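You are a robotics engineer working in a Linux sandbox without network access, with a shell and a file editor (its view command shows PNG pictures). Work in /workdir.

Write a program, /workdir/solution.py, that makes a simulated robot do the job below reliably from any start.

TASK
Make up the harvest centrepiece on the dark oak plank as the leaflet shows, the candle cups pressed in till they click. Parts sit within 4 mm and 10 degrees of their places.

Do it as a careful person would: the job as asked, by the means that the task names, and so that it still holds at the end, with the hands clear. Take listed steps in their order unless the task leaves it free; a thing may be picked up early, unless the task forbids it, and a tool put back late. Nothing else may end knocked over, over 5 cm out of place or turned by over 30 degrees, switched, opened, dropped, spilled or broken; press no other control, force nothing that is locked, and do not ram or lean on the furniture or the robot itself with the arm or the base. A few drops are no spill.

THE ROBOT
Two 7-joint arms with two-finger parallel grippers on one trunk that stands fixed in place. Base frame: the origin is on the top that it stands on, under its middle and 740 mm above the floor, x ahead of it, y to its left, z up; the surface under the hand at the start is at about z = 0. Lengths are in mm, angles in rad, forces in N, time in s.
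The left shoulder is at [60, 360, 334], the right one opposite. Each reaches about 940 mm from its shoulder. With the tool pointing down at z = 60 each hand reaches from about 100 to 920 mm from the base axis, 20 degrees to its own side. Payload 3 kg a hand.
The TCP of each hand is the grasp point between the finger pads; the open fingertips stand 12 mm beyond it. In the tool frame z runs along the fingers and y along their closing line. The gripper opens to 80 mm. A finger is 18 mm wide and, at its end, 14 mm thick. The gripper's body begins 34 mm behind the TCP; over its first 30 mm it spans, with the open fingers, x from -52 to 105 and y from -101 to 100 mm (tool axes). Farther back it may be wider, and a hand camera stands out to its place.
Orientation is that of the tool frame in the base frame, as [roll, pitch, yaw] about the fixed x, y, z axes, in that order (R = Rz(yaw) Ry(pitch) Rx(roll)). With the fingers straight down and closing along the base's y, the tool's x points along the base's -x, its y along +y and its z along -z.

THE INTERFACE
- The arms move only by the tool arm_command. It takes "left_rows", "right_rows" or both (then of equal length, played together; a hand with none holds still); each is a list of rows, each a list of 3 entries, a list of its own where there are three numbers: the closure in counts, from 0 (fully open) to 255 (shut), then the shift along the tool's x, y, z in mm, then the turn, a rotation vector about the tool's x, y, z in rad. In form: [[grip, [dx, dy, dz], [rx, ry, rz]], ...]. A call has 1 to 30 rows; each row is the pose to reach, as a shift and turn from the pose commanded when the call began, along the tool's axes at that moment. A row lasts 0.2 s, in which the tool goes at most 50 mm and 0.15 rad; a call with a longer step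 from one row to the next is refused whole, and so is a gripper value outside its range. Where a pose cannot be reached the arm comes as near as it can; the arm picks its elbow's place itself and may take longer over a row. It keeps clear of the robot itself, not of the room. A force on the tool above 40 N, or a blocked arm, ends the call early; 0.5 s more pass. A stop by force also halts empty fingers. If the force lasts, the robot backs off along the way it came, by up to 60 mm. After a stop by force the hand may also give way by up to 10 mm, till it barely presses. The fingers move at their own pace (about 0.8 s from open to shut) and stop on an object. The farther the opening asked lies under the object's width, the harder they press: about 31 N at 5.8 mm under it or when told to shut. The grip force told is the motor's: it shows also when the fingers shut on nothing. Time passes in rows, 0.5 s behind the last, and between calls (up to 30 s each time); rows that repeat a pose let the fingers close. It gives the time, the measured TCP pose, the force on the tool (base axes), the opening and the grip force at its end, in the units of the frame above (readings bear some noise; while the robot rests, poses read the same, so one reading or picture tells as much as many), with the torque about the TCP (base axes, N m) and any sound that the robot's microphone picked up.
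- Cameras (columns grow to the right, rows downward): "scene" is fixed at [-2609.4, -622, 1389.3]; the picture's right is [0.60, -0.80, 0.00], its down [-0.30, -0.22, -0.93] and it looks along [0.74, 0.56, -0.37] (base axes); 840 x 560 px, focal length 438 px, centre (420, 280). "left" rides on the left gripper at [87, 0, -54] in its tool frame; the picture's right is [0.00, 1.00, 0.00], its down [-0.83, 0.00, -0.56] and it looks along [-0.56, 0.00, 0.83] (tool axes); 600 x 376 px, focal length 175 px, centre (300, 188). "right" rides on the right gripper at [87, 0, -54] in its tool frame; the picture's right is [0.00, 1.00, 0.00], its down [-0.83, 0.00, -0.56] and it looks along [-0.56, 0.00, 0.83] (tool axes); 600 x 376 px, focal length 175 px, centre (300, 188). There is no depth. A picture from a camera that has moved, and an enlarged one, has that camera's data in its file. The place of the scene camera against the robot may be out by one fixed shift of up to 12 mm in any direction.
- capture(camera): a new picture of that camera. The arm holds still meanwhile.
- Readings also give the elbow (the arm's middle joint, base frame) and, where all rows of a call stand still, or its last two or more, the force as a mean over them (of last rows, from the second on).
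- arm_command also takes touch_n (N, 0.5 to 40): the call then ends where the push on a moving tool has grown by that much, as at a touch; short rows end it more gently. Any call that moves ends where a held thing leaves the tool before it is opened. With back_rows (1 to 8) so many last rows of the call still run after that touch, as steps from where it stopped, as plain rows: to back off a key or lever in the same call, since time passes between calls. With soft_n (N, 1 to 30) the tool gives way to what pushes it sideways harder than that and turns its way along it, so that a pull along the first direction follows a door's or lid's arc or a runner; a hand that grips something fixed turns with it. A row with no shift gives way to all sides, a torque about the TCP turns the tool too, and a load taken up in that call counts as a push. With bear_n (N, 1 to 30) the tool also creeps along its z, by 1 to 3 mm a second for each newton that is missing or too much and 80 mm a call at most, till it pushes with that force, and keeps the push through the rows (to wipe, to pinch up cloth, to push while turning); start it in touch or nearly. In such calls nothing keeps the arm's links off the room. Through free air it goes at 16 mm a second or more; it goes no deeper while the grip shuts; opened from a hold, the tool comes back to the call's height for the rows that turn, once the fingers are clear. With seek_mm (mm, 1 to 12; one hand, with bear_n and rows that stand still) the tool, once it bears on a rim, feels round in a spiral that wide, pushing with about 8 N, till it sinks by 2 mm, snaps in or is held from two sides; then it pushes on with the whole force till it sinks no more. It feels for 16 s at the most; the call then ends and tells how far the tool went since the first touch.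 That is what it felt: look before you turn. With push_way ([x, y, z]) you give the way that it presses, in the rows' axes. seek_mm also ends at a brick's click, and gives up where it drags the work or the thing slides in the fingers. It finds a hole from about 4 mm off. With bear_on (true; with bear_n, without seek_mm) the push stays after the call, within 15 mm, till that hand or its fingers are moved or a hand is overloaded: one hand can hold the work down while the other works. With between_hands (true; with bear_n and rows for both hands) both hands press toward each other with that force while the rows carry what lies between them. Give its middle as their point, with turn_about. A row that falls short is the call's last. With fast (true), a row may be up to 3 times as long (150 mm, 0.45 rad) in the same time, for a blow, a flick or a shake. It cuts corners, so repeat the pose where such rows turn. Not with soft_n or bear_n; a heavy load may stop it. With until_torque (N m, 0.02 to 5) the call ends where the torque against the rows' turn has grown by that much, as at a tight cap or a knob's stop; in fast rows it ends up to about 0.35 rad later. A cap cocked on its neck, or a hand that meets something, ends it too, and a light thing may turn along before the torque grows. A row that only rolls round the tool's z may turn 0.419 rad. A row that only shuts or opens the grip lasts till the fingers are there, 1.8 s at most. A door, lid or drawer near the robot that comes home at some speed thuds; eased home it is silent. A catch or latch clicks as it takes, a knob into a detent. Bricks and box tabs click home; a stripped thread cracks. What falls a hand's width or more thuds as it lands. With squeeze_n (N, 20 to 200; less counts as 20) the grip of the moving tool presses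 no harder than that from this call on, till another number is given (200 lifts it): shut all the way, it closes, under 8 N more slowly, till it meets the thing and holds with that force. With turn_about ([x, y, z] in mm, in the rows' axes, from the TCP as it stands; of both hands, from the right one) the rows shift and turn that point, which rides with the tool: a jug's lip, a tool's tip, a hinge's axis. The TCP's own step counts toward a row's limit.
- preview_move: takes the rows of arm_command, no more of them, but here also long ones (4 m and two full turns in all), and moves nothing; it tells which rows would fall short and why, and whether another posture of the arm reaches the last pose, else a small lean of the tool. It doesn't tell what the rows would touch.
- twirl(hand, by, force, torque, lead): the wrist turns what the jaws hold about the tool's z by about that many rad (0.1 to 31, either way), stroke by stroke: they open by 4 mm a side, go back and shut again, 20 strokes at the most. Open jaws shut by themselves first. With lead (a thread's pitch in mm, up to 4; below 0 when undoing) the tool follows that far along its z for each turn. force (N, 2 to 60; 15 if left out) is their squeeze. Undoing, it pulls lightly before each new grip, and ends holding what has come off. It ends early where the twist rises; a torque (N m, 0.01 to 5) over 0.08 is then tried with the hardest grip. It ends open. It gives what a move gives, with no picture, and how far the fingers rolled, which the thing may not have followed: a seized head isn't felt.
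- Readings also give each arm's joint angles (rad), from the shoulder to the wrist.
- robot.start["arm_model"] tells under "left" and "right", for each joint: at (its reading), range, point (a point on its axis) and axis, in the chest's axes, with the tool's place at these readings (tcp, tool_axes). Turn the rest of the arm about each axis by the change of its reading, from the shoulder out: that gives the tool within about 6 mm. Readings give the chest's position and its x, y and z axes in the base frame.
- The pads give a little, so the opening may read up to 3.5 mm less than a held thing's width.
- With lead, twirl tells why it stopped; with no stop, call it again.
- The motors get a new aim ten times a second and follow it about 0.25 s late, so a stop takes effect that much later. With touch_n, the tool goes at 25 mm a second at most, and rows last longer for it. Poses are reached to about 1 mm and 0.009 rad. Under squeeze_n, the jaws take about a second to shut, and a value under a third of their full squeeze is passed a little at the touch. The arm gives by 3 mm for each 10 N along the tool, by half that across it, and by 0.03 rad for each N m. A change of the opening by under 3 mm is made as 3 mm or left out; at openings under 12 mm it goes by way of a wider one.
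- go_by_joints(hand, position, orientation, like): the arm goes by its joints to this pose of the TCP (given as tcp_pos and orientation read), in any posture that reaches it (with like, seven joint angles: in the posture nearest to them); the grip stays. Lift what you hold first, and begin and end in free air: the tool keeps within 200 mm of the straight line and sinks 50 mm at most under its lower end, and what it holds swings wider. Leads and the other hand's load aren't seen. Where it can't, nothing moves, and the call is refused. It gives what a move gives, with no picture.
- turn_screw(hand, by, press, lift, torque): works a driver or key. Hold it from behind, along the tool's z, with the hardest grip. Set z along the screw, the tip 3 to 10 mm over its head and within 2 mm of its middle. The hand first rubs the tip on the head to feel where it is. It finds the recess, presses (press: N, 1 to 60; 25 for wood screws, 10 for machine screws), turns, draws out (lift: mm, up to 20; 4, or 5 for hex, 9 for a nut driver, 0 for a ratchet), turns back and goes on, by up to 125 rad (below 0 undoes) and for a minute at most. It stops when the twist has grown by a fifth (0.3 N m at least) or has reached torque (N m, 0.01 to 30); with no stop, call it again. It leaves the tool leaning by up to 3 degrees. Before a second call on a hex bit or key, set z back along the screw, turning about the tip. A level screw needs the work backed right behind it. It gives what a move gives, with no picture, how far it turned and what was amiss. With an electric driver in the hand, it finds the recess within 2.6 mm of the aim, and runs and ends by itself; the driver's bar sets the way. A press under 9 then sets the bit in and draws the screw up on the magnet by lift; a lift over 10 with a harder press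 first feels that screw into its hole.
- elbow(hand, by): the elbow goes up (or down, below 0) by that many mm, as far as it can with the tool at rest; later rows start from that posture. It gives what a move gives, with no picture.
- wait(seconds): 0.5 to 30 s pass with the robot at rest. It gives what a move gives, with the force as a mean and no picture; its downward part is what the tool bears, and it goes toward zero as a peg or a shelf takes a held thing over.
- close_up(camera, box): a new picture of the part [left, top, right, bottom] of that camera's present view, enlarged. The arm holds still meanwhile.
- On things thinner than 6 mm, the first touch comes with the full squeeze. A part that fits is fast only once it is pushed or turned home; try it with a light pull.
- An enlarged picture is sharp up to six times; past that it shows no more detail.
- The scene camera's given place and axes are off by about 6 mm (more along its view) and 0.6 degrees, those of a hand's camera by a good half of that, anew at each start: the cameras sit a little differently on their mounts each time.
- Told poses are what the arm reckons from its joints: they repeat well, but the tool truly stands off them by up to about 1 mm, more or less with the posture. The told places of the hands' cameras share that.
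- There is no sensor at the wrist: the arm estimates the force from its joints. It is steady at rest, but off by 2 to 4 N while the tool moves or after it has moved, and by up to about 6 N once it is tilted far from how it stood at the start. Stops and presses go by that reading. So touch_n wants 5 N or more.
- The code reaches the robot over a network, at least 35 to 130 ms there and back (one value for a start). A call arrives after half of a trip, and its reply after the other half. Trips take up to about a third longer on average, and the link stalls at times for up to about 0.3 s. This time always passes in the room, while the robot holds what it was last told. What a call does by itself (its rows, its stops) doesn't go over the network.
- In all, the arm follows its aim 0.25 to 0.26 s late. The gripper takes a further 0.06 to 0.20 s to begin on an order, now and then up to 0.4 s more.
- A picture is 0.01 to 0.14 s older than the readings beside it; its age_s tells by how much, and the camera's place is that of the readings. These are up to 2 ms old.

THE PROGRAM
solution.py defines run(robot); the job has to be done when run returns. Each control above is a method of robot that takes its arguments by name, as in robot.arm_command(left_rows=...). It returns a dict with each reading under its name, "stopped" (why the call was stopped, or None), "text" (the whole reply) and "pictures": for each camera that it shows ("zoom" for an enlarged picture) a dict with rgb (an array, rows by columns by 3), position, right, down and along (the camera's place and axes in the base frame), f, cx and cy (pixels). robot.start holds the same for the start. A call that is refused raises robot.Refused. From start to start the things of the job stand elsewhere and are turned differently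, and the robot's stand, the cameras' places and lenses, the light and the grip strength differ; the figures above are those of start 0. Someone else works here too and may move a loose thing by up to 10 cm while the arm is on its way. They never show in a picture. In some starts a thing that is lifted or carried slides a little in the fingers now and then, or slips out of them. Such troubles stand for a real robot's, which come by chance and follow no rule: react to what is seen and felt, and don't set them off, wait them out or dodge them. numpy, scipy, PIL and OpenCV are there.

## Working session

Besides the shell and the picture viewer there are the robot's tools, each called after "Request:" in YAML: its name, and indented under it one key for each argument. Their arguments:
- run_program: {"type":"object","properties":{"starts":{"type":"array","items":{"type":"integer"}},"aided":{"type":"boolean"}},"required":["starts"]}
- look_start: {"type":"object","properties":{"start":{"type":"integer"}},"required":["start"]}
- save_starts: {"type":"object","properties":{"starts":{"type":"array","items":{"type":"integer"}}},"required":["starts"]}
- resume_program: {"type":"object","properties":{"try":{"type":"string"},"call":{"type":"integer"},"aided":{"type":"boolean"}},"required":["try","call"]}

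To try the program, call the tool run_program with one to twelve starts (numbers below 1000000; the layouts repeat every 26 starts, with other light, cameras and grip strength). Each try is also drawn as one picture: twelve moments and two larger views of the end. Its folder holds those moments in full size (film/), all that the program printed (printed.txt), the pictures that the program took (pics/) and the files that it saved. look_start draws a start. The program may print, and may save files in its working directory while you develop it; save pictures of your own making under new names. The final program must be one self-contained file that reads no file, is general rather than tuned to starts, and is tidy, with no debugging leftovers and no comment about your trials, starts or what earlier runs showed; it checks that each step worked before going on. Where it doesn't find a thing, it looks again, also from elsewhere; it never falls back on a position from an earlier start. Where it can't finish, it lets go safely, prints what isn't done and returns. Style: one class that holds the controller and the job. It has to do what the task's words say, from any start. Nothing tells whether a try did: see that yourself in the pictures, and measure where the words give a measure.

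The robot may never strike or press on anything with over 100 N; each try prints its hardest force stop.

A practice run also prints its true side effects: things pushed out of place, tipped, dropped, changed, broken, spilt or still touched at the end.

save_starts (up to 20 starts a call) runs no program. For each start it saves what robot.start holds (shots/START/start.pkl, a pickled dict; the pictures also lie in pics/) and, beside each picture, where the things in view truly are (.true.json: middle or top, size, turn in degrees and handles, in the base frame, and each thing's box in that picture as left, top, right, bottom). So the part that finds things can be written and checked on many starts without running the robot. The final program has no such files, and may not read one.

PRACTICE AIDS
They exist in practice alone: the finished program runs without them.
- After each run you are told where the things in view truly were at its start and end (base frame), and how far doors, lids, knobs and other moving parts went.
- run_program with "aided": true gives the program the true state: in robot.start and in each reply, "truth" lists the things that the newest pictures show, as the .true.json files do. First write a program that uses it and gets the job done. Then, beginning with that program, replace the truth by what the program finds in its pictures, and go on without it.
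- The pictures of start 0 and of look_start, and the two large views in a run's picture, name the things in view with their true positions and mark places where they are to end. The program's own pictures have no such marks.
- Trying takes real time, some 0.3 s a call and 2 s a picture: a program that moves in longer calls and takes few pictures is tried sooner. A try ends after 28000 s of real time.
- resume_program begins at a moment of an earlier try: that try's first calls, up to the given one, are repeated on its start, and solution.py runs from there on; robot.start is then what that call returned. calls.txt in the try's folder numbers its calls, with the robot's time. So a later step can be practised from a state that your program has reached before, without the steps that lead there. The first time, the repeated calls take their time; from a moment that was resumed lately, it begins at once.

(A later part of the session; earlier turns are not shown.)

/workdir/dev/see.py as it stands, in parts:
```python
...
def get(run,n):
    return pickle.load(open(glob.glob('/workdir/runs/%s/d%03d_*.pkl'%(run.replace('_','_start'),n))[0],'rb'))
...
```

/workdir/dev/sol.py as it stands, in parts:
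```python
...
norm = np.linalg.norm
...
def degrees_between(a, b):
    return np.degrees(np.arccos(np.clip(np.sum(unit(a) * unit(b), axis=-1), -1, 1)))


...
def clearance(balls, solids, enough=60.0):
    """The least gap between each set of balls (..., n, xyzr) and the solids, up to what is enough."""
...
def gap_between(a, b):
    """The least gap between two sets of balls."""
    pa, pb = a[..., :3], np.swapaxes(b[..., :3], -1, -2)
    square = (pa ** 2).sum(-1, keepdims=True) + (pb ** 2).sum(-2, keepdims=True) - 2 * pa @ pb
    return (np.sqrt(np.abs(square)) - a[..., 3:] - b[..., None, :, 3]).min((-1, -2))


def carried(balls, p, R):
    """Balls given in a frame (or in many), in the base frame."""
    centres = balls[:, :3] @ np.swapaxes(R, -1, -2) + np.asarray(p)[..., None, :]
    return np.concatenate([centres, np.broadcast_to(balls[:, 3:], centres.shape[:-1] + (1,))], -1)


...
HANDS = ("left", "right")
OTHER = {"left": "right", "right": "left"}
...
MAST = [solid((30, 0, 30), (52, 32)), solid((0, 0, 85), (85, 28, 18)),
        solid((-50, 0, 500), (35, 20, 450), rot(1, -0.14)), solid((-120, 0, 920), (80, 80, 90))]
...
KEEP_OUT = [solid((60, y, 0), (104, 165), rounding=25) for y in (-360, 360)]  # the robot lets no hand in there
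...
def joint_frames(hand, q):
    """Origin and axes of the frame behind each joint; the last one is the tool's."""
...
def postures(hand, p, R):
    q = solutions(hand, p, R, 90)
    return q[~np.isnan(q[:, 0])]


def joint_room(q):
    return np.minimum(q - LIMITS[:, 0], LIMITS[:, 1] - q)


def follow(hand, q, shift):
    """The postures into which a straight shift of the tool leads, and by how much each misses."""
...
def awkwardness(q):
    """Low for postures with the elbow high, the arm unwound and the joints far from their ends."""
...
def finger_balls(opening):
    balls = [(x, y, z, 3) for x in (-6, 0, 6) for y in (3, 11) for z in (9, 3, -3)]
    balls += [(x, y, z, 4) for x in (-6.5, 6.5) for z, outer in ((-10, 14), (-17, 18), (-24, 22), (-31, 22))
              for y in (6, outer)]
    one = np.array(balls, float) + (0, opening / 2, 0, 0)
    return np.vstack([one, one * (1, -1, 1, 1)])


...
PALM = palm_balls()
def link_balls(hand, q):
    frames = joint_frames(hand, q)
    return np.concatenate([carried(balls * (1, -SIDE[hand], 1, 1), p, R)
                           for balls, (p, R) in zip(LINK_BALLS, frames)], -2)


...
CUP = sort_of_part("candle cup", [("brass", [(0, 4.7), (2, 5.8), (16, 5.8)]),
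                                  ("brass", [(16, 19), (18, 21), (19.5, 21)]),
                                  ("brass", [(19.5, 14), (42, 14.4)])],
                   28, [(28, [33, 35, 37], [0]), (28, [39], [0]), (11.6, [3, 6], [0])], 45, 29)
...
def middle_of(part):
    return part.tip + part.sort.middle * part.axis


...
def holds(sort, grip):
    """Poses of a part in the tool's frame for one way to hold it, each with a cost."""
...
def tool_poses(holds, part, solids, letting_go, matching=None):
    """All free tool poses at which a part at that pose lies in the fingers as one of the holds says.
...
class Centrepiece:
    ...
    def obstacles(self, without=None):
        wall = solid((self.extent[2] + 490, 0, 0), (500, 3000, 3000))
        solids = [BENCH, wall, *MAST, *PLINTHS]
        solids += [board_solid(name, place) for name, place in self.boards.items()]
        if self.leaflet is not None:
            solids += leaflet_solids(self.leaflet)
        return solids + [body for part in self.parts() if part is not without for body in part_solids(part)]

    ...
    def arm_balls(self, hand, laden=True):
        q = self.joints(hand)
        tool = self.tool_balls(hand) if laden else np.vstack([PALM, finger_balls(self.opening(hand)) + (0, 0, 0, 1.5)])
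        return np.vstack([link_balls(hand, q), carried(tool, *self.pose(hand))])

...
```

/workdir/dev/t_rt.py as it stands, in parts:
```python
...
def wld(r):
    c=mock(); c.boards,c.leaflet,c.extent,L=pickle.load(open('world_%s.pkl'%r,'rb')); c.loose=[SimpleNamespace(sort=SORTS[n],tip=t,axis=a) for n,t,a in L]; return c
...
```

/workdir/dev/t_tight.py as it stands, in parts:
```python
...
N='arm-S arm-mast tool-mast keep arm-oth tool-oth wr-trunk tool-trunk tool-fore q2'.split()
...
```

```bash
cd /workdir && cat dev/t_plan.py dev/t_sv.py dev/see.py; grep -n -A3 "shove right \[172" runs/026_start37/log.txt | cut -c1-400; sed -n 119,138p runs/026_start42/log.txt | cut -c1-200; sed -n 106,141p runs/026_start27/log.txt | cut -c1-250; grep -n -A3 "shove" runs/026_start36/log.txt | cut -c1-300
```

```text
from off import *
import sol
from multiprocessing import Pool
sol.dbg=lambda *a:None
FITS=pickle.load(open('fits_all.pkl','rb'))
def mock():
    st={}
    for h in HANDS:
        p,R=joint_frames(h,REST)[-1]; st.update({h+'_tcp_pos':p,h+'_orientation':roll_pitch_yaw(R),h+'_joint angles':REST,h+'_opening':80.})
    return Centrepiece(SimpleNamespace(start=st))
def desc(b): return 'NONE' if not b else '%s%.0f/l%.0f/a%.0f'%(b.hand[0].upper(),b.cost,degrees_between(b.moves[0].R[:,2],-Z),np.degrees(np.arctan2(b.hold.axis[0],-b.hold.axis[2])))
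def one(f):
    d=load(f); c=mock(); c.boards=d['B']; c.leaflet=d['leaflet']; c.extent=(*bench_extent(d["S"])[:2],742 if "33" in f else 780)
    c.loose=[SimpleNamespace(sort=SORTS[p.sort.name],tip=p.tip,axis=p.axis) for p,g,_ in FITS if g==f]+[upright(s,t) for s,t in zip((TALL,SHORT,SHORT),on_board(c.boards['candle block'],CANDLE_SOCKETS))]
    o=f[5:7]; t0=time.time()
    for s,h in sum(STEPS,[]):
        seat=c.seat(s,h); part=min([p for p in c.loose if p.sort is s],key=lambda p:norm(p.tip-seat.tip))
        t1=time.time(); g=c.plan_grasp(part,h)
        if not g or not g.direct or g.cost>9: o+=' %s%.0f:%s%s(%.0fs)'%(s.name[:3],degrees_between(part.axis,Z),'' if not g or g.direct else '>',show(g),time.time()-t1)
        c.loose=[p for p in c.loose if p is not part]; c.placed[s.name,h]=seat
    return o+' %.0fs'%(time.time()-t0)
if __name__=='__main__':
    for r in Pool(2).map(one,sorted(glob.glob('data_*.pkl'))): print(r)
from see import *
import sol
from t_plan import mock
from multiprocessing import Pool
def mounts(r):
    m={}
    for f in sorted(glob.glob('/workdir/runs/%s/d*_[eh]*.pkl'%r.replace('_','_start'))):
        for v in pickle.load(open(f,'rb'))[0]:
            p,R=v.told; m.setdefault(v.hand,np.concatenate([R.T@(v.p-p),Rotation.from_matrix(R.T@v.R).as_rotvec()]))
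        if len(m)==2: return m
def stock(r,n=1):
    c=mock(); c.mount=mounts(r); vs=rehydrate(get(r,n)); c.survey=lambda:[c.inform(v) for v in vs]; c.take_stock(); return c
def one(r):
    c=stock(r); pickle.dump((c.boards,c.leaflet,c.extent,[(p.sort.name,p.tip,p.axis) for p in c.loose]),open('world_%s.pkl'%r,'wb'))
    return r+' %d '%len(c.loose)+' '.join('%s%s%.0f/%.2f'%(p.sort.name[:3],middle_of(p).round().astype(int),degrees_between(p.axis,Z),p.fit) for p in c.loose if p.sort.family=='gourd')
if __name__=='__main__':
    for o in Pool(2).map(one,[d.split('/')[-1].replace('_start','_') for d in sorted(glob.glob('/workdir/runs/%s_*'%sys.argv[1]))]): print(o)
from off import *
def rehydrate(vs):
    for v in vs: v.hues=hues(v.rgb)-v.tint; v.likeness={}; v.foreign=None; v.extent=getattr(v,"extent",(-740,740,740)); v.screens=getattr(v,"screens",[])
    return vs
def get(run,n):
    return pickle.load(open(glob.glob('/workdir/runs/%s/d%03d_*.pkl'%(run.replace('_','_start'),n))[0],'rb'))
if __name__=='__main__':
    L=[]
    for a in sys.argv[2:]:
        run,ns=a.split(':')
        for n in ns.split(','):
            if n[0]=='p':
                f=sorted(glob.glob('/workdir/runs/%s/pics/*zoom.png'%run.replace('_','_start')),key=lambda f:int(f.split('/')[-1].split('_')[0]))[int(n[1:])-1]; L.append(label(cv2.imread(f)[::-1,::-1,::-1].copy(),run+n))
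            else:
                o=get(run,int(n))
                if isinstance(o,list): L+=[v.rgb[::-1,::-1] for v in o]
                else: L+=[label(draw(v,o[1],False)[::-1,::-1].copy(),'%s d%s'%(run,n)) for v in o[0]]
    s=float(sys.argv[1]); save(tile(L,int(2.9/s),s))
201:[1664] shove right [172.28 209.5   26.  ] [53.56  6.9   0.  ]
202-[1676]   shift right [53.56  6.9   0.  ] stopped in row 11 (right hand): the force on the tool changed by as much as was asked; the commanded pose now lies on the row's line, as far along as the tool got None [-0.1  0.6  0.3]
203-[1676] shoved [16.22  5.7   5.1 ] [-0.1  0.6  0.3]
204-[1679] ===== white gourd 5 t 1245.4 cpu 266.25
[ 973]   anchor [(55, [3, 6, 7, 8]), (56, [5])] [ 0.01 -0.04] 0.22 [-0.11  0.22 -0.    0.11 -0.2  -0.03] max 0.21
[ 974] verify heather posy [-1.89 -0.56  2.72] 3.03 fit 0.36 14
[ 974] ===== heather posy 3 t 697.2 cpu 90.78
[ 991] examine heather posy [ 204.35 -305.03    9.23] [ 0.75 -0.88 -0.05] tilt 82.54 fit 0.64 15
[1015] shove left [ 175.06 -198.47   19.67] [ 23.81 -88.87   0.  ]
[1033] shoved [ 23.64 -89.13   0.53] [ 0.9 -0.4  0.1]
[1036] ===== heather posy 3 t 758.5 cpu 105.3
[1056] stock 16
[1056] extent (np.float64(-530.0), np.float64(725.0), np.float64(775.0))
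[1061]   anchor [(60, [3, 5, 6, 7, 8]), (61, [3, 5, 6, 7, 8]), (62, []), (63, [3, 7, 8]), (64, [3, 8]), (65, [3, 5, 6, 7, 8]), (66, [3, 5, 6, 7]), (67, []), (68, []), (69, [])] [0.15 0.37] 0.28 [ 0.3 
[1061]   spot short candle [309.07 443.31  63.  ] tilt 0.0 fit 0.89 0.89
[1061]   spot short candle [296.16 369.43  63.  ] tilt 0.0 fit 0.89 0.89
[1065]   spot heather posy [ 204.63 -346.08    8.94] tilt 83.21 fit 0.51 0.51
[1069]   spot orange gourd [ 451.96 -147.9    34.46] tilt 6.43 fit 0.75 0.75
[1073]   spot striped gourd [456.14 -62.47  37.99] tilt 1.29 fit 0.82 0.82
[1075]   spot green gourd [ 107.12 -166.8    23.17] tilt 139.96 fit 0.63 0.63
[1079]   spot white gourd [ 404.59 -338.92   48.85] tilt 4.29 fit 0.78 0.78
[1082]   spot tall candle [321.99 517.19  83.  ] tilt 0.0 fit 0.5 0.5
[1102] examine heather posy [ 205.4  -346.75    9.27] [ 0.77 -0.68  0.33] tilt 82.39 fit 0.64 17
[1157] SETBACK the fingers cannot get at the heather posy
[ 829] ===== heather posy 3 t 599.6 cpu 121.12
[ 846] examine heather posy [ 225.78 -432.14    8.94] [-0.14  0.02  0.63] tilt 83.11 fit 0.58 11
[ 909] shove right [ 218.46 -401.71   19.59] [ -0. -92.   0.]
[ 930]   shift right [ -0. -92.   0.] stopped in row 13 (right hand): the force on the tool changed by as much as was asked; the commanded pose now lies on the row's line, as far along as the tool got None [ 1.7 -2.4  0.1]
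[ 930] shoved [ -0.16 -34.89   1.21] [ 1.7 -2.4  0.1]
[ 933] ===== heather posy 3 t 657.7 cpu 144.93
[ 955] stock 12
[ 955] extent (np.float64(-730.0), np.float64(530.0), np.float64(780.0))
[ 957]   anchor [(48, [3, 5, 6, 7, 8]), (49, [3, 5, 6, 7, 8]), (50, [5]), (51, []), (52, []), (53, [3, 5, 6, 7, 8]), (54, [3, 5, 6, 7, 8]), (55, []), (56, []), (57, [])] [ 1.21 -0.18] 0.15 [-0.27  0.21  0.21 -0.35 -0.06  0.52 -0.36 -0.01  0.05 -0.   
[ 957]   spot short candle [361.31 229.92  63.  ] tilt 0.0 fit 0.79 0.79
[ 957]   spot short candle [361.25 154.92  63.  ] tilt 0.0 fit 0.88 0.88
[ 961]   spot heather posy [ 226.45 -449.43    9.88] tilt 86.18 fit 0.54 0.54
[ 965]   spot orange gourd [ 213.48 -278.1    34.48] tilt 0.32 fit 0.73 0.73
[ 970]   spot striped gourd [ 428.84 -249.79   37.64] tilt 1.15 fit 0.9 0.9
[ 974]   spot green gourd [ 306.26 -569.39   22.19] tilt 148.71 fit 0.53 0.53
[ 981]   spot white gourd [ 438.01 -446.4    36.25] tilt 4.11 fit 0.87 0.87
[ 987]   spot tall candle [361.37 304.92  83.  ] tilt 0.0 fit 0.75 0.75
[1008] examine heather posy [ 227.   -448.41    9.5 ] [ 0.55  1.02 -0.38] tilt 83.2 fit 0.62 13
[1057] shove right [ 202.68 -518.9    20.19] [ 0.08 92.    0.  ]
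[1080] SHORT right [ 0.08 92.    0.  ] [  0.12 -22.8   -1.1 ] own 66.33 other 677.94 475.79 plinth 60.0 mast 60.0 joint 0.0
[1080] shoved [ 0.32 69.2  -0.69] [ 3.  -2.  -1.8]
[1081] SHORT right [ 0.  0. 90.] [  0.7  -0.8 -78.7] own 66.02 other 683.39 422.83 plinth 60.0 mast 60.0 joint 0.0
[1082] ===== heather posy 3 t 767.6 cpu 189.19
[1108] stock 14
[1108] extent (np.float64(-730.0), np.float64(530.0), np.float64(780.0))
[1115]   anchor [(61, [3, 5, 6, 7, 8]), (62, [3, 5, 6, 7]), (63, []), (64, []), (65, []), (66, [3, 5, 6, 7, 8]), (67, [3, 5, 6, 7, 8]), (68, []), (69, []), (70, [])] [ 0.33 -0.37] -0.06 [-0.35  0.18  0.16 -0.2   0.05  0.33 -0.   -0.    0.    0.    0.
[1115]   spot short candle [361.72 229.97  63.  ] tilt 0.0 fit 0.65 0.65
[1115]   spot short candle [361.77 154.97  63.  ] tilt 0.0 fit 0.82 0.82
[1124]   spot heather posy [ 198.17 -404.      9.39] tilt 86.09 fit 0.6 0.6
[1132]   spot orange gourd [ 213.86 -278.85   34.51] tilt 0.94 fit 0.75 0.75
[1144]   spot striped gourd [ 428.88 -249.89   37.62] tilt 2.25 fit 0.91 0.91
[1157]   spot green gourd [ 305.4  -568.98   22.67] tilt 149.64 fit 0.55 0.55
[1169]   spot white gourd [ 437.81 -446.52   36.19] tilt 3.76 fit 0.87 0.87
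[1175]   spot tall candle [361.67 304.97  83.  ] tilt 0.0 fit 0.82 0.82
[1196] examine heather posy [ 198.17 -403.04    9.04] [ 0.01  0.96 -0.35] tilt 83.73 fit 0.67 15
[1220] SETBACK the fingers cannot get at the heather posy
160:[1247] shove left [ 220.77 -230.6    29.97] [-17.98  50.92   0.  ]
161-[1266] SHORT left [-17.98  50.92   0.  ] [ 0.58 -5.22  4.2 ] own 447.93 other 91.62 75.33 plinth 60.0 mast 60.0 joint 0.93
162:[1266] shoved [-18.07  44.9    4.63] [  1.2 -13.9   3. ]
163-[1269] ===== white gourd 5 t 1045.9 cpu 119.44
164-[1289] stock 25
165-[1290] extent (np.float64(-730.0), np.float64(525.0), np.float64(780.0))
```

View /workdir/runs/026_start42/film.png

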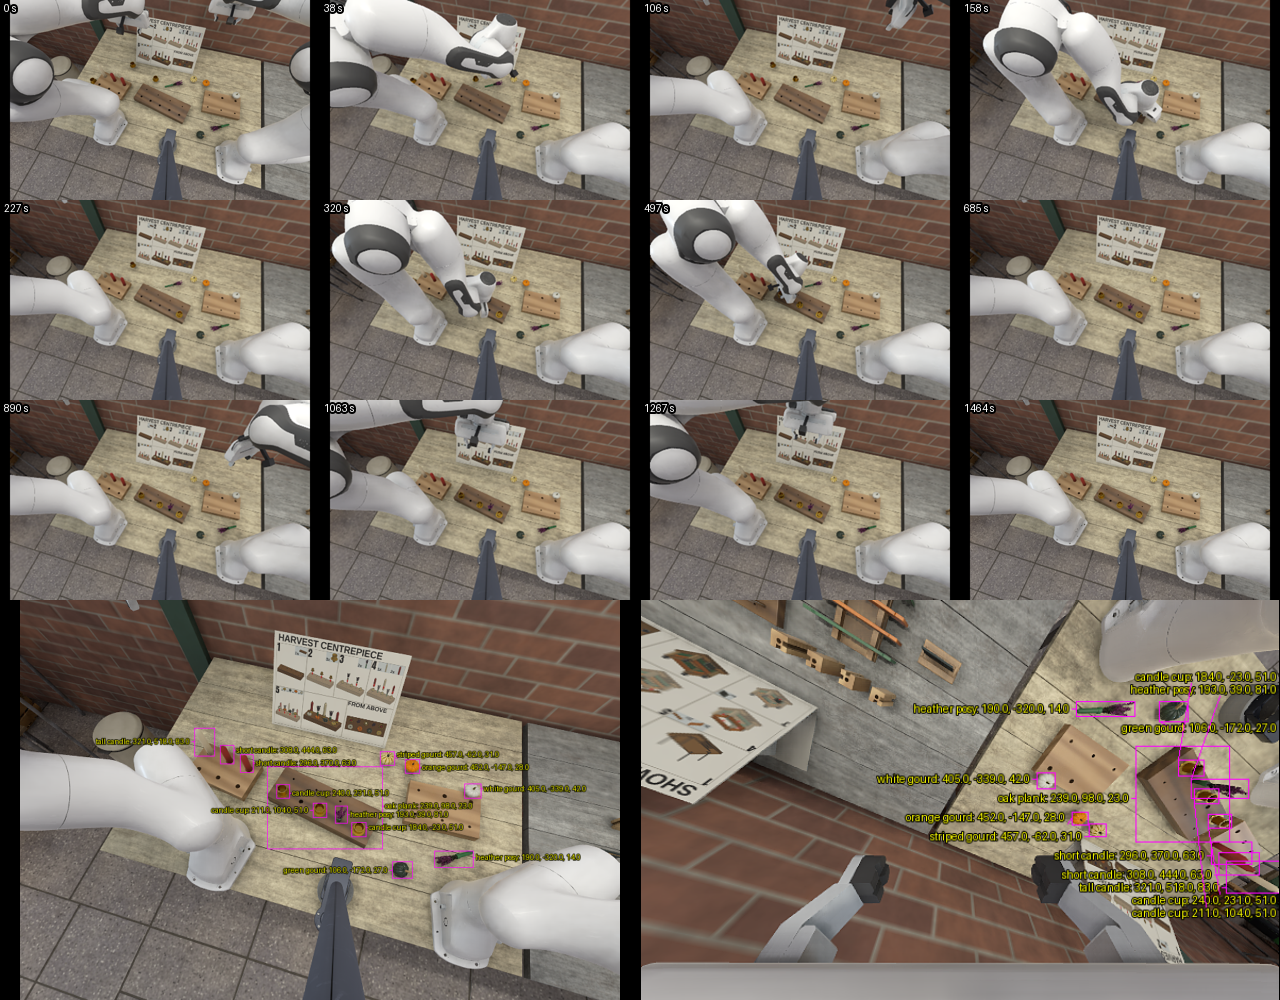

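```bash
cd /workdir/dev && cat > t_take.py <<'EOF'
from t_rt import *
from see import get
def terms2(c,hand,q,op=30,without=None):
    S=c.obstacles(without); other=c.arm_balls(OTHER[hand]); links, other = link_balls(hand, q), other[other[:, 3] > 7]
    trunk, arm = links[..., :9, :], links[..., 6:, :]; tool = carried(np.vstack([PALM,finger_balls(op)]), *joint_frames(hand, q)[-1])
    return np.array([clearance(arm,S),clearance(links[..., 6:15, :], MAST, 90) - 28, clearance(tool, MAST) - 5, clearance(tool, KEEP_OUT),
            gap_between(links[...,3:,:], other) - 32, gap_between(tool, other[2:]) - 20, gap_between(links[..., 19:, :], trunk) - 30, gap_between(tool, trunk[..., 2:, :]) - 20,
            gap_between(tool, links[..., 15:19, :]) + 15, 300 * (q[..., 1] + 1.05)])
def setup(r,n):
    c=wld(r); f=get(r,n)[1]; part=min(c.loose,key=lambda p:norm(middle_of(p)-middle_of(f))+1000*(p.sort.name!=f.sort.name)); part.tip,part.axis=f.tip,f.axis
    c.loose=[p for p in c.loose if p.sort is not CUP or p is part]
    return c,part
def diag(a):
    c,part=setup(*a); s=part.sort; out=['== %s tip %s axis %s'%(a,part.tip,part.axis)]
    for g in s.grips[:2]:
        H=holds(s,g); w=tool_poses(H,part,c.obstacles(part),False); r=[]
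        ok=np.flatnonzero(clearance(carried(np.vstack([PALM,finger_balls(30)]),w.p,w.R),KEEP_OUT)>-8) if len(w.p) else []; out.append('%d %d'%(len(w.p),len(ok)))
        for k in ok[::max(1,len(ok)//400)]:
            for hand in HANDS:
                q=postures(hand,w.p[k],w.R[k])
                if len(q):
                    G=terms2(c,hand,q,30,part); sc=np.minimum(G.min(0),25)-awkwardness(q); b=sc.argmax(); hd=H[w.number[k]]
                    q2,miss=follow(hand,q[b],w.up[k]); G2=terms2(c,hand,q2,80,part)
                    r.append((sc[b],hand,'a%.0f lean%.0f yaw%.0f gap %.0f %s awk %.1f risk %.1f | up: %.0f %s room %.2f'%(np.degrees(np.arctan2(hd.axis[0],-hd.axis[2])),degrees_between(w.R[k][:,2],-Z),np.degrees(np.arctan2(w.R[k][1,0],w.R[k][0,0])),G[:,b].min(),N[G[:,b].argmin()],awkwardness(q[b]),w.risk[k],G2.min(),N[G2.argmin()],joint_room(q2).min())+str(q[b])))
        for hand in HANDS: out+=[x[1][0]+' '+x[2] for x in sorted([x for x in r if x[1]==hand],reverse=True)[:3]]
    return '\n'.join(out)
if __name__=='__main__':
    for r in Pool(2).map(diag,[('026_42',15),('026_42',17),('025_27',11)][:2]+[('026_27',11),('026_27',15)]): print(r)
EOF
cat > t_sv1.py <<'EOF'
from t_sv import *
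if __name__=='__main__':
    for o in Pool(2).map(one,sys.argv[1:]): print(o)
EOF
time python3 t_sv1.py 026_42 026_27 026_37 026_41 && python3 t_take.py
```

```text
026_42 12 ora[ 452 -148   35]4/0.76 str[456 -63  38]2/0.82 gre[ 107 -167   24]140/0.65 whi[ 404 -339   48]4/0.79
026_27 12 ora[ 213 -278   34]3/0.74 str[ 429 -250   38]0/0.92 gre[ 306 -569   23]147/0.50 whi[ 438 -447   36]4/0.88
026_37 12 ora[425  27  34]0/0.77 str[444 -67  38]3/0.90 gre[ 498 -364   22]144/0.60 whi[ 162 -250   20]141/0.73
026_41 12 ora[ 208 -205   34]5/0.77 str[ 450 -126   38]2/0.86 gre[466 184  22]94/0.60 whi[ 268 -298   36]5/0.81
== ('026_42', 15) tip [ 218.62 -328.85    5.6 ] axis [-0.51  0.85  0.13]
0 0
0 0
== ('026_42', 17) tip [ 219.99 -370.36    5.56] axis [-0.52  0.84  0.13]
0 0
10 0
== ('026_27', 11) tip [ 246.19 -413.27    5.58] axis [-0.73 -0.67  0.12]
31 0
15 0
== ('026_27', 15) tip [ 209.   -377.39    5.98] axis [-0.39 -0.92  0.11]
0 0
0 0
real	0m47.951s
user	1m33.617s
sys	0m0.709s
```

```bash
cd /workdir && cat dev/ed.py && grep -n "best_posture" src/*.py && cat src/50_look.py
```

```text
import glob
def sub(old,new,count=1):
    hits=[f for f in sorted(glob.glob('/workdir/src/*.py')) if old in open(f).read()]
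    n=sum(open(f).read().count(old) for f in hits)
    assert hits and (count==0 or n==count),('MATCHES',n,old[:80])
    for f in hits: s=open(f).read(); open(f,'w').write(s.replace(old,new))
def fn(text):
    """replace whole function(s)/method(s) by name; the first def in text names the one replaced"""
    import re
    text=text.strip('\n')+'\n'
    m=re.match(r'( *)def (\w+)\(',text); ind,name=m.groups()
    rm(name,text,ind)
def rm(name,text='',ind=None):
    import re
    for f in sorted(glob.glob('/workdir/src/*.py')):
        s=open(f).read(); m=re.search(r'^(%s)def %s\('%(' *' if ind is None else ind,name),s,re.M)
        if m:
            L=s[m.start():].split('\n'); k=1; i=m.group(1)
            while k<len(L) and (not L[k].strip() or L[k].startswith(i+' ')): k+=1
            if text:
                while not L[k-1].strip(): k-=1
            open(f,'w').write(s[:m.start()]+text+'\n'.join(L[k:])); return
    raise Exception('no '+name)
src/40_motion.py:123:    def best_posture(self, hand, p, R, onward=None, need=25.0, solids=None):
src/50_look.py:42:        found = (self.best_posture(hand, p[k], R[k]) for k in order[:8])
src/50_look.py:96:                posture = self.best_posture(hand, (x, SIDE[hand] * y, 480) + aside - R @ CAMERA_AT, R)
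src/60_job.py:43:            move = self.best_posture(hand, ways.p[k] + ways.up[k], ways.R[k], -ways.up[k], 5, ways.solids)
src/60_job.py:126:                posture = self.best_posture(hand, push.p + 85 * Z, push.R, -85 * Z, 5, solids)
    # ------------------------------------------------------------ taking pictures

    def picture(self, hand, box=CLEAR_VIEW):
        shot = self.robot.close_up(camera=hand, box=[float(v) for v in box])["pictures"]["zoom"]
        axes = np.column_stack([shot["right"], shot["down"], shot["along"]])
        colours, other = hues(shot["rgb"]), self.arm_balls(OTHER[hand], laden=False)
        fingers = carried(finger_balls(self.opening(OTHER[hand])), *self.pose(OTHER[hand]))[:, None]
        tint = self.tint.setdefault(hand, np.median(colours, (1, 2), keepdims=True))
        view = SimpleNamespace(hand=hand, rgb=shot["rgb"], hues=colours - tint, likeness={}, plain=None, screens=[],
                               f=shot["f"], centre=np.array([shot["cx"], shot["cy"]]) - 0.5,
                               told=(np.array(shot["position"], float), Rotation.from_matrix(axes).as_matrix()),
                               robot=np.vstack([link_balls(hand, self.joints(hand)), other[:-len(fingers)]]),
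                               fingers=(fingers[..., :3] + (fingers[..., 3:] + 1) * directions(12)).reshape(2, -1, 3))
        self.shots = view.n = getattr(self, "shots", 0) + 1  #DBG
        return self.inform(view)

    def inform(self, view):
        """Give a picture what is known by now of its camera and of the large things."""
        view.boards = [corners(board_solid(name, place)) for name, place in self.boards.items()]
        view.furniture = [*view.fingers, *map(corners, MAST + PLINTHS[2::4] + PLINTHS[3::4])]
        if self.leaflet is not None:
            view.furniture.append(on_board(self.leaflet, LEAFLET_CORNERS))
        view.extent, view.foreign = self.extent, None
        return remount(view, self.mount[view.hand])

    def picture_of(self, hand, points, border):
        """An enlarged picture of the points and so many mm around them, once the arm is at rest."""
        self.state = self.robot.wait(seconds=0.5)
        camera = camera_on(*self.pose(hand))
        pixels = project(camera, np.atleast_2d(points)[:, None] + border * np.vstack([camera.R.T, -camera.R.T]))
        low, high = pixels.min((0, 1)), pixels.max((0, 1))
        half = PICTURE / 2 * np.clip(((high - low) / PICTURE).max(), 1 / 6, 1)
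        middle = np.clip((low + high) / 2, half, PICTURE - half)
        return self.picture(hand, np.concatenate([middle - half, middle + half]))

    def camera_posture(self, hand, target, eye, yaws=range(-150, 181, 30)):
        """A posture with the hand's camera at the eye point and the target in the clear part of its picture."""
        R = np.array([tool_axes(yaw, pitch) for yaw in yaws for pitch in (-60, -45, -22, 0, 25)])
        p = eye - R @ CAMERA_AT
        cost = least_awkwardness(hand, p, R) + degrees_between(R[:, :, 0], self.pose(hand)[1][:, 0]) / 300
        order = [k for k in np.argsort(cost) if cost[k] < 4 and in_clear_view(camera_on(p[k], R[k]), target, 45)]
        found = (self.best_posture(hand, p[k], R[k]) for k in order[:8])
        return next((posture for posture in found if posture and posture.cost < 5), None)

    def hidden(self, hand, eyes, points, solids):
        """The share of the points that the other arm and the solids hide from each eye point, or nearly do."""
        along = np.linspace(0.03, 1, 45)[:, None] ** 1.5
        rays = points[:, None] + along * (eyes[:, None, None] - points[:, None])
        rays = np.concatenate([rays, np.full(rays.shape[:-1] + (1,), 1.5)], -1)
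        arm = self.arm_balls(OTHER[hand], laden=False)
        blocked = (clearance(rays, solids) < 0) | np.array([gap_between(bundle, arm) < 0 for bundle in rays])
        return (blocked + 0.3 * (clearance(rays + along * (0, 0, 0, 30), solids) < 0)).mean(1)

    def look_around(self, hand, points, border, count, heights, without=None, earlier=()):
        """Pictures of the points from several sides, from about these angles above the level."""
        target = points.mean(0)
        ways = np.array([rot(2, np.radians(around)) @ rot(1, -np.radians(up)) @ X
                         for up in heights for around in range(0, 360, 20)] * 3)
        ranges = np.repeat((290, 220, 380), len(ways) // 3)
        eyes = target + ways * ranges[:, None]
        own = 6 * self.hidden(hand, eyes, points, self.obstacles(without)[2:]) + self.random.uniform(0, 0.3, len(eyes))
        own += np.abs(np.degrees(np.arcsin(ways[:, 2])) - heights[0]) / 20 + np.abs(ranges - 280) / 200
        own[eyes[:, 0] < 60] = np.inf
        views = list(earlier)
        while len(views) < count:
            cost = own + sum(np.maximum(62 - degrees_between(ways, view.p - target), 0) ** 3 / 7000 for view in views)
            if cost.min() > 5:
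                break
            k = np.where(cost <= 5, cost + norm(eyes - self.pose(hand)[0], axis=1) / 600, np.inf).argmin()
            own[k] = np.inf
            posture = self.camera_posture(hand, target, eyes[k])
            if posture and self.travel(hand, posture.q):
                views.append(self.picture_of(hand, points, border))
                views[-1].screens = [part_points(part.sort, part.tip, part.axis) for part in self.parts()
                                     if part is not without and (middle_of(part) - target)[:2] @ ways[k, :2] > 0]
        return views

    def look_with_either(self, points, border, count, heights, without=None):
        """As look_around, with the hand that reaches better and if need be with the other too."""
        views = []
        for hand in sorted(HANDS, key=lambda hand: abs(norm((points.mean(0) - shoulder(hand))[:2]) - 400)):
            if len(views) < count and self.park(OTHER[hand]):
                views = self.look_around(hand, points, border, count, heights, without, views)
        return views

    # ------------------------------------------------------------ finding the things

    def survey(self):
        """Pictures of the whole bench from above; each camera's first one shows mostly its bare top."""
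        views = []
        for hand in HANDS:
            self.park(OTHER[hand])
            aside = self.random.uniform(-40, 40, 3) * (1, 1, 0) * (hand in self.tint)
            for x, y, pitch in ((290, 110, -20), (430, 220, -20), (430, 380, 0), (430, 520, -20), (290, 580, -20)):
                R = tool_axes(0, pitch)
                posture = self.best_posture(hand, (x, SIDE[hand] * y, 480) + aside - R @ CAMERA_AT, R)
                if posture and self.travel(hand, posture.q):
                    views.append(self.picture(hand))
        if len(views) < 7:
            raise Setback("the cameras cannot be brought over the bench")
        return views

    def free_holes(self):
        return [k for k in range(len(HOLES)) if not any(hole == k for _, hole in self.placed)]

    def move_plank(self, place):
        """Note a new place of the plank, and with it of what is mounted on it."""
        if "plank" in self.boards:
            old = self.boards["plank"]
            R = rot(2, place[2] - old[2])
            p = on_board(place, (0, 0, 0)) - R @ on_board(old, (0, 0, 0))
            self.placed = {key: moved(part, p, R) for key, part in self.placed.items()}
        self.boards["plank"] = np.array(place)

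    def sight_holes(self, views, reach):
        holes = on_board(self.boards["plank"], HOLES)
        sightings = [(view, k, find_hole(view, holes[k], HOLE_RADII[k], reach))
                     for view in views for k in self.free_holes()]
        return [sighting for sighting in sightings if sighting[2] is not None]

    def calibrate(self):
        """Find how the cameras sit on the hands, from the plank's holes seen from all sides."""
        views, holes = [], on_board(self.boards["plank"], HOLES)
        for hand in HANDS:
            self.park(OTHER[hand])
            side = SIDE[hand]
            for yaw, eye in ((80 * side, (60, -130 * side, 270)), (0, (-20, 0, 300)),
                             (-80 * side, (60, 130 * side, 270)), (-150 * side, (170, 40 * side, 270))):
                posture = self.camera_posture(hand, holes.mean(0), holes.mean(0) + eye, (yaw - 20, yaw, yaw + 20))
                if posture and self.travel(hand, posture.q):
                    views.append(self.picture_of(hand, holes, 20))
        sightings = self.sight_holes(views, 18)
        if min(sum(view.hand == hand for view, _, _ in sightings) for hand in HANDS) < 12:
            raise Setback("the plank's holes are not to be seen")

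        def misses(x):
            for view in views:
                remount(view, x[3:9] if view.hand == "left" else x[9:])
            return np.concatenate([hole_misses(sightings, x[:3]), x[3:] * np.tile(np.repeat((0.08, 50), 3), 2)])

        fit = least_squares(misses, np.concatenate([self.boards["plank"], np.zeros(12)]), loss="soft_l1", x_scale="jac")
        dbg("calib", len(views), len(sightings), fit.fun.std(), fit.x[:3], fit.x[3:6], fit.x[9:12])  #DBG
        self.move_plank(fit.x[:3])
        self.mount = {"left": fit.x[3:9], "right": fit.x[9:]}

    def anchor(self, views, reach=7):
        """Make the plank's place and these pictures agree on its holes; tell whether any were seen."""
        sightings, old = self.sight_holes(views, reach), self.boards["plank"]
        eyes = [view.p for view in views]

        def misses(x):
            for view, eye, error in zip(views, eyes, x[3:].reshape(-1, 3)):
                view.p = eye + error
            return np.concatenate([hole_misses(sightings, old + x[:3]), x[:3] * (0.2, 0.2, 30), 0.3 * x[3:]])

        if sightings:
            fit = least_squares(misses, np.zeros(3 + 3 * len(views)), loss="soft_l1", x_scale="jac")
            misses(fit.x)
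            self.move_plank(old + fit.x[:3])
            dbg("  anchor", [(v.n, [k for w, k, _ in sightings if w is v]) for v in views], fit.x[:2], np.degrees(fit.x[2]), fit.x[3:], "max", abs(fit.fun).max())  #DBG
        else: dbg("  anchor NONE", [v.n for v in views])  #DBG
        return bool(sightings)

    def find_boards(self, views, xs, ys):
        plank = find_board(views, "plank", xs, ys, [])
        if plank is None:
            raise Setback("the plank is not to be seen")
        if self.placed:
            self.move_plank(max(half_turns(plank), key=lambda place: np.cos(place[2] - self.boards["plank"][2])))
        else:
            self.move_plank(max(half_turns(plank), key=lambda place: hole_darkness(views, place)))
        taken, blocks = [board_solid("plank", plank)], []
        for _ in range(2):
            block = find_board(views, "candle block", xs, ys, taken)
            if block is None:
                raise Setback("a block is not to be seen")
            taken.append(board_solid("gourd block", block))
            blocks += half_turns(block)
        if "candle block" in self.boards:
            sockets = on_board(self.boards["candle block"], CANDLE_SOCKETS)
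            candles = min(blocks, key=lambda place: norm(on_board(place, CANDLE_SOCKETS) - sockets))
        else:
            candles = max(blocks, key=lambda place: candle_redness(views, place))
        gourds = max(blocks, key=lambda place: norm(place[:2] - candles[:2]))
        self.boards.update({"candle block": candles, "gourd block": fit_board(views, "gourd block", gourds)})
        self.leaflet = find_leaflet(views)
        for view in views:
            self.inform(view)

    def wanted(self, sort):
        """How many parts of a sort have yet to be found."""
        return (sum(needed is sort for step in STEPS for needed, _ in step)
                - sum(part.sort is sort for part in self.parts() + list(self.held.values()) if part))

    def candidates(self, sort, views, xs, ys):
        """Poses at which one more part of a sort may be, the likeliest first."""
        for home, socket in zip((TALL, SHORT, SHORT), on_board(self.boards["candle block"], CANDLE_SOCKETS)):
            if home is sort and all(norm(other.tip - socket) > 10 for other in self.loose):
                part = upright(sort, socket)
                part.fit = 0.15 + agreement(part, showing(views, middle_of(part)), socket_level(part))
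                yield part
        for near in spot(sort, views, xs, ys, self.parts()):
            yield find_pose(sort, showing(views, near), near, 1.5, self.parts())

    def find_parts(self, views, xs, ys):
        """Note the loose parts; a place where a close look has found nothing is the last choice."""
        self.loose = []
        for sort in (SHORT, POSY, GOURDS[1], GOURDS[3], CUP, GOURDS[2], GOURDS[0], TALL):
            for _ in range(self.wanted(sort)):
                found = []
                for part in self.candidates(sort, views, xs, ys):
                    part.trust = part.fit - 0.3 * sum(other is sort and norm(place - middle_of(part)) < 20
                                                      for other, place in self.vain_looks)
                    dbg("  spot", sort.name, middle_of(part), "tilt", degrees_between(part.axis, Z), "fit", part.fit, part.trust)  #DBG
                    found += [part] * bool(part.fit > 0.1)
                    if part.trust > 0.25:
                        break
                self.loose += sorted(found, key=lambda part: -part.trust)[:1]

    def take_stock(self):
        """Look over the whole bench and note where everything is."""
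        views = self.survey()
        dbg("stock", dump("survey", slim(views)))  #DBG
        right, left, depth = self.extent = bench_extent(views)
        dbg("extent", self.extent)  #DBG
        xs, ys = np.arange(-20.0, depth - 30, 4), np.arange(right, left, 4)
        self.find_boards(views, xs, ys)
        if not self.mount["left"].any():
            self.loose = [upright(TALL, socket) for socket in on_board(self.boards["candle block"], CANDLE_SOCKETS)]
            self.calibrate()
            self.find_boards([self.inform(view) for view in views], xs, ys)
        self.anchor(views)
        self.find_parts(views, xs, ys)
        self.in_doubt = False

    def alike(self, part):
        return [other for other in self.parts() if other.sort is part.sort and other is not part]

    def examine(self, part):
        """Take a close look at how a loose part lies."""
        sort, near = part.sort, middle_of(part)
        standing = socket_level(part) > 0
        points = part.tip + np.outer(np.linspace(0.3 if standing else 0.1, 0.9, 5), part.axis * sort.length)
        views = self.look_with_either(points, 45, 3, (52, 68), part)
        if len(views) < 2:
            raise Setback(f"no camera gets a look at the {sort.name}")
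        if standing:
            match = matcher(sort, views, near, 0.4, self.alike(part), socket_level(part))
            found = refine(sort, match, near, Z, 2, 14,
                           lambda tip, axis: 100 * abs(tip[2] - part.tip[2]) + 3 * degrees_between(axis, Z))
        else:
            found = find_pose(sort, views, near, known=self.alike(part))
        dbg("examine", sort.name, middle_of(found), middle_of(found) - near, "tilt", degrees_between(found.axis, Z), "fit", found.fit, dump("examine", (slim(views), found)))  #DBG
        if found.fit < 0.25 or norm(middle_of(found) - near) > 25:
            self.vain_looks.append((sort, near))
            raise Setback(f"the {sort.name} is not where it was")
        part.tip, part.axis = found.tip, found.axis
```

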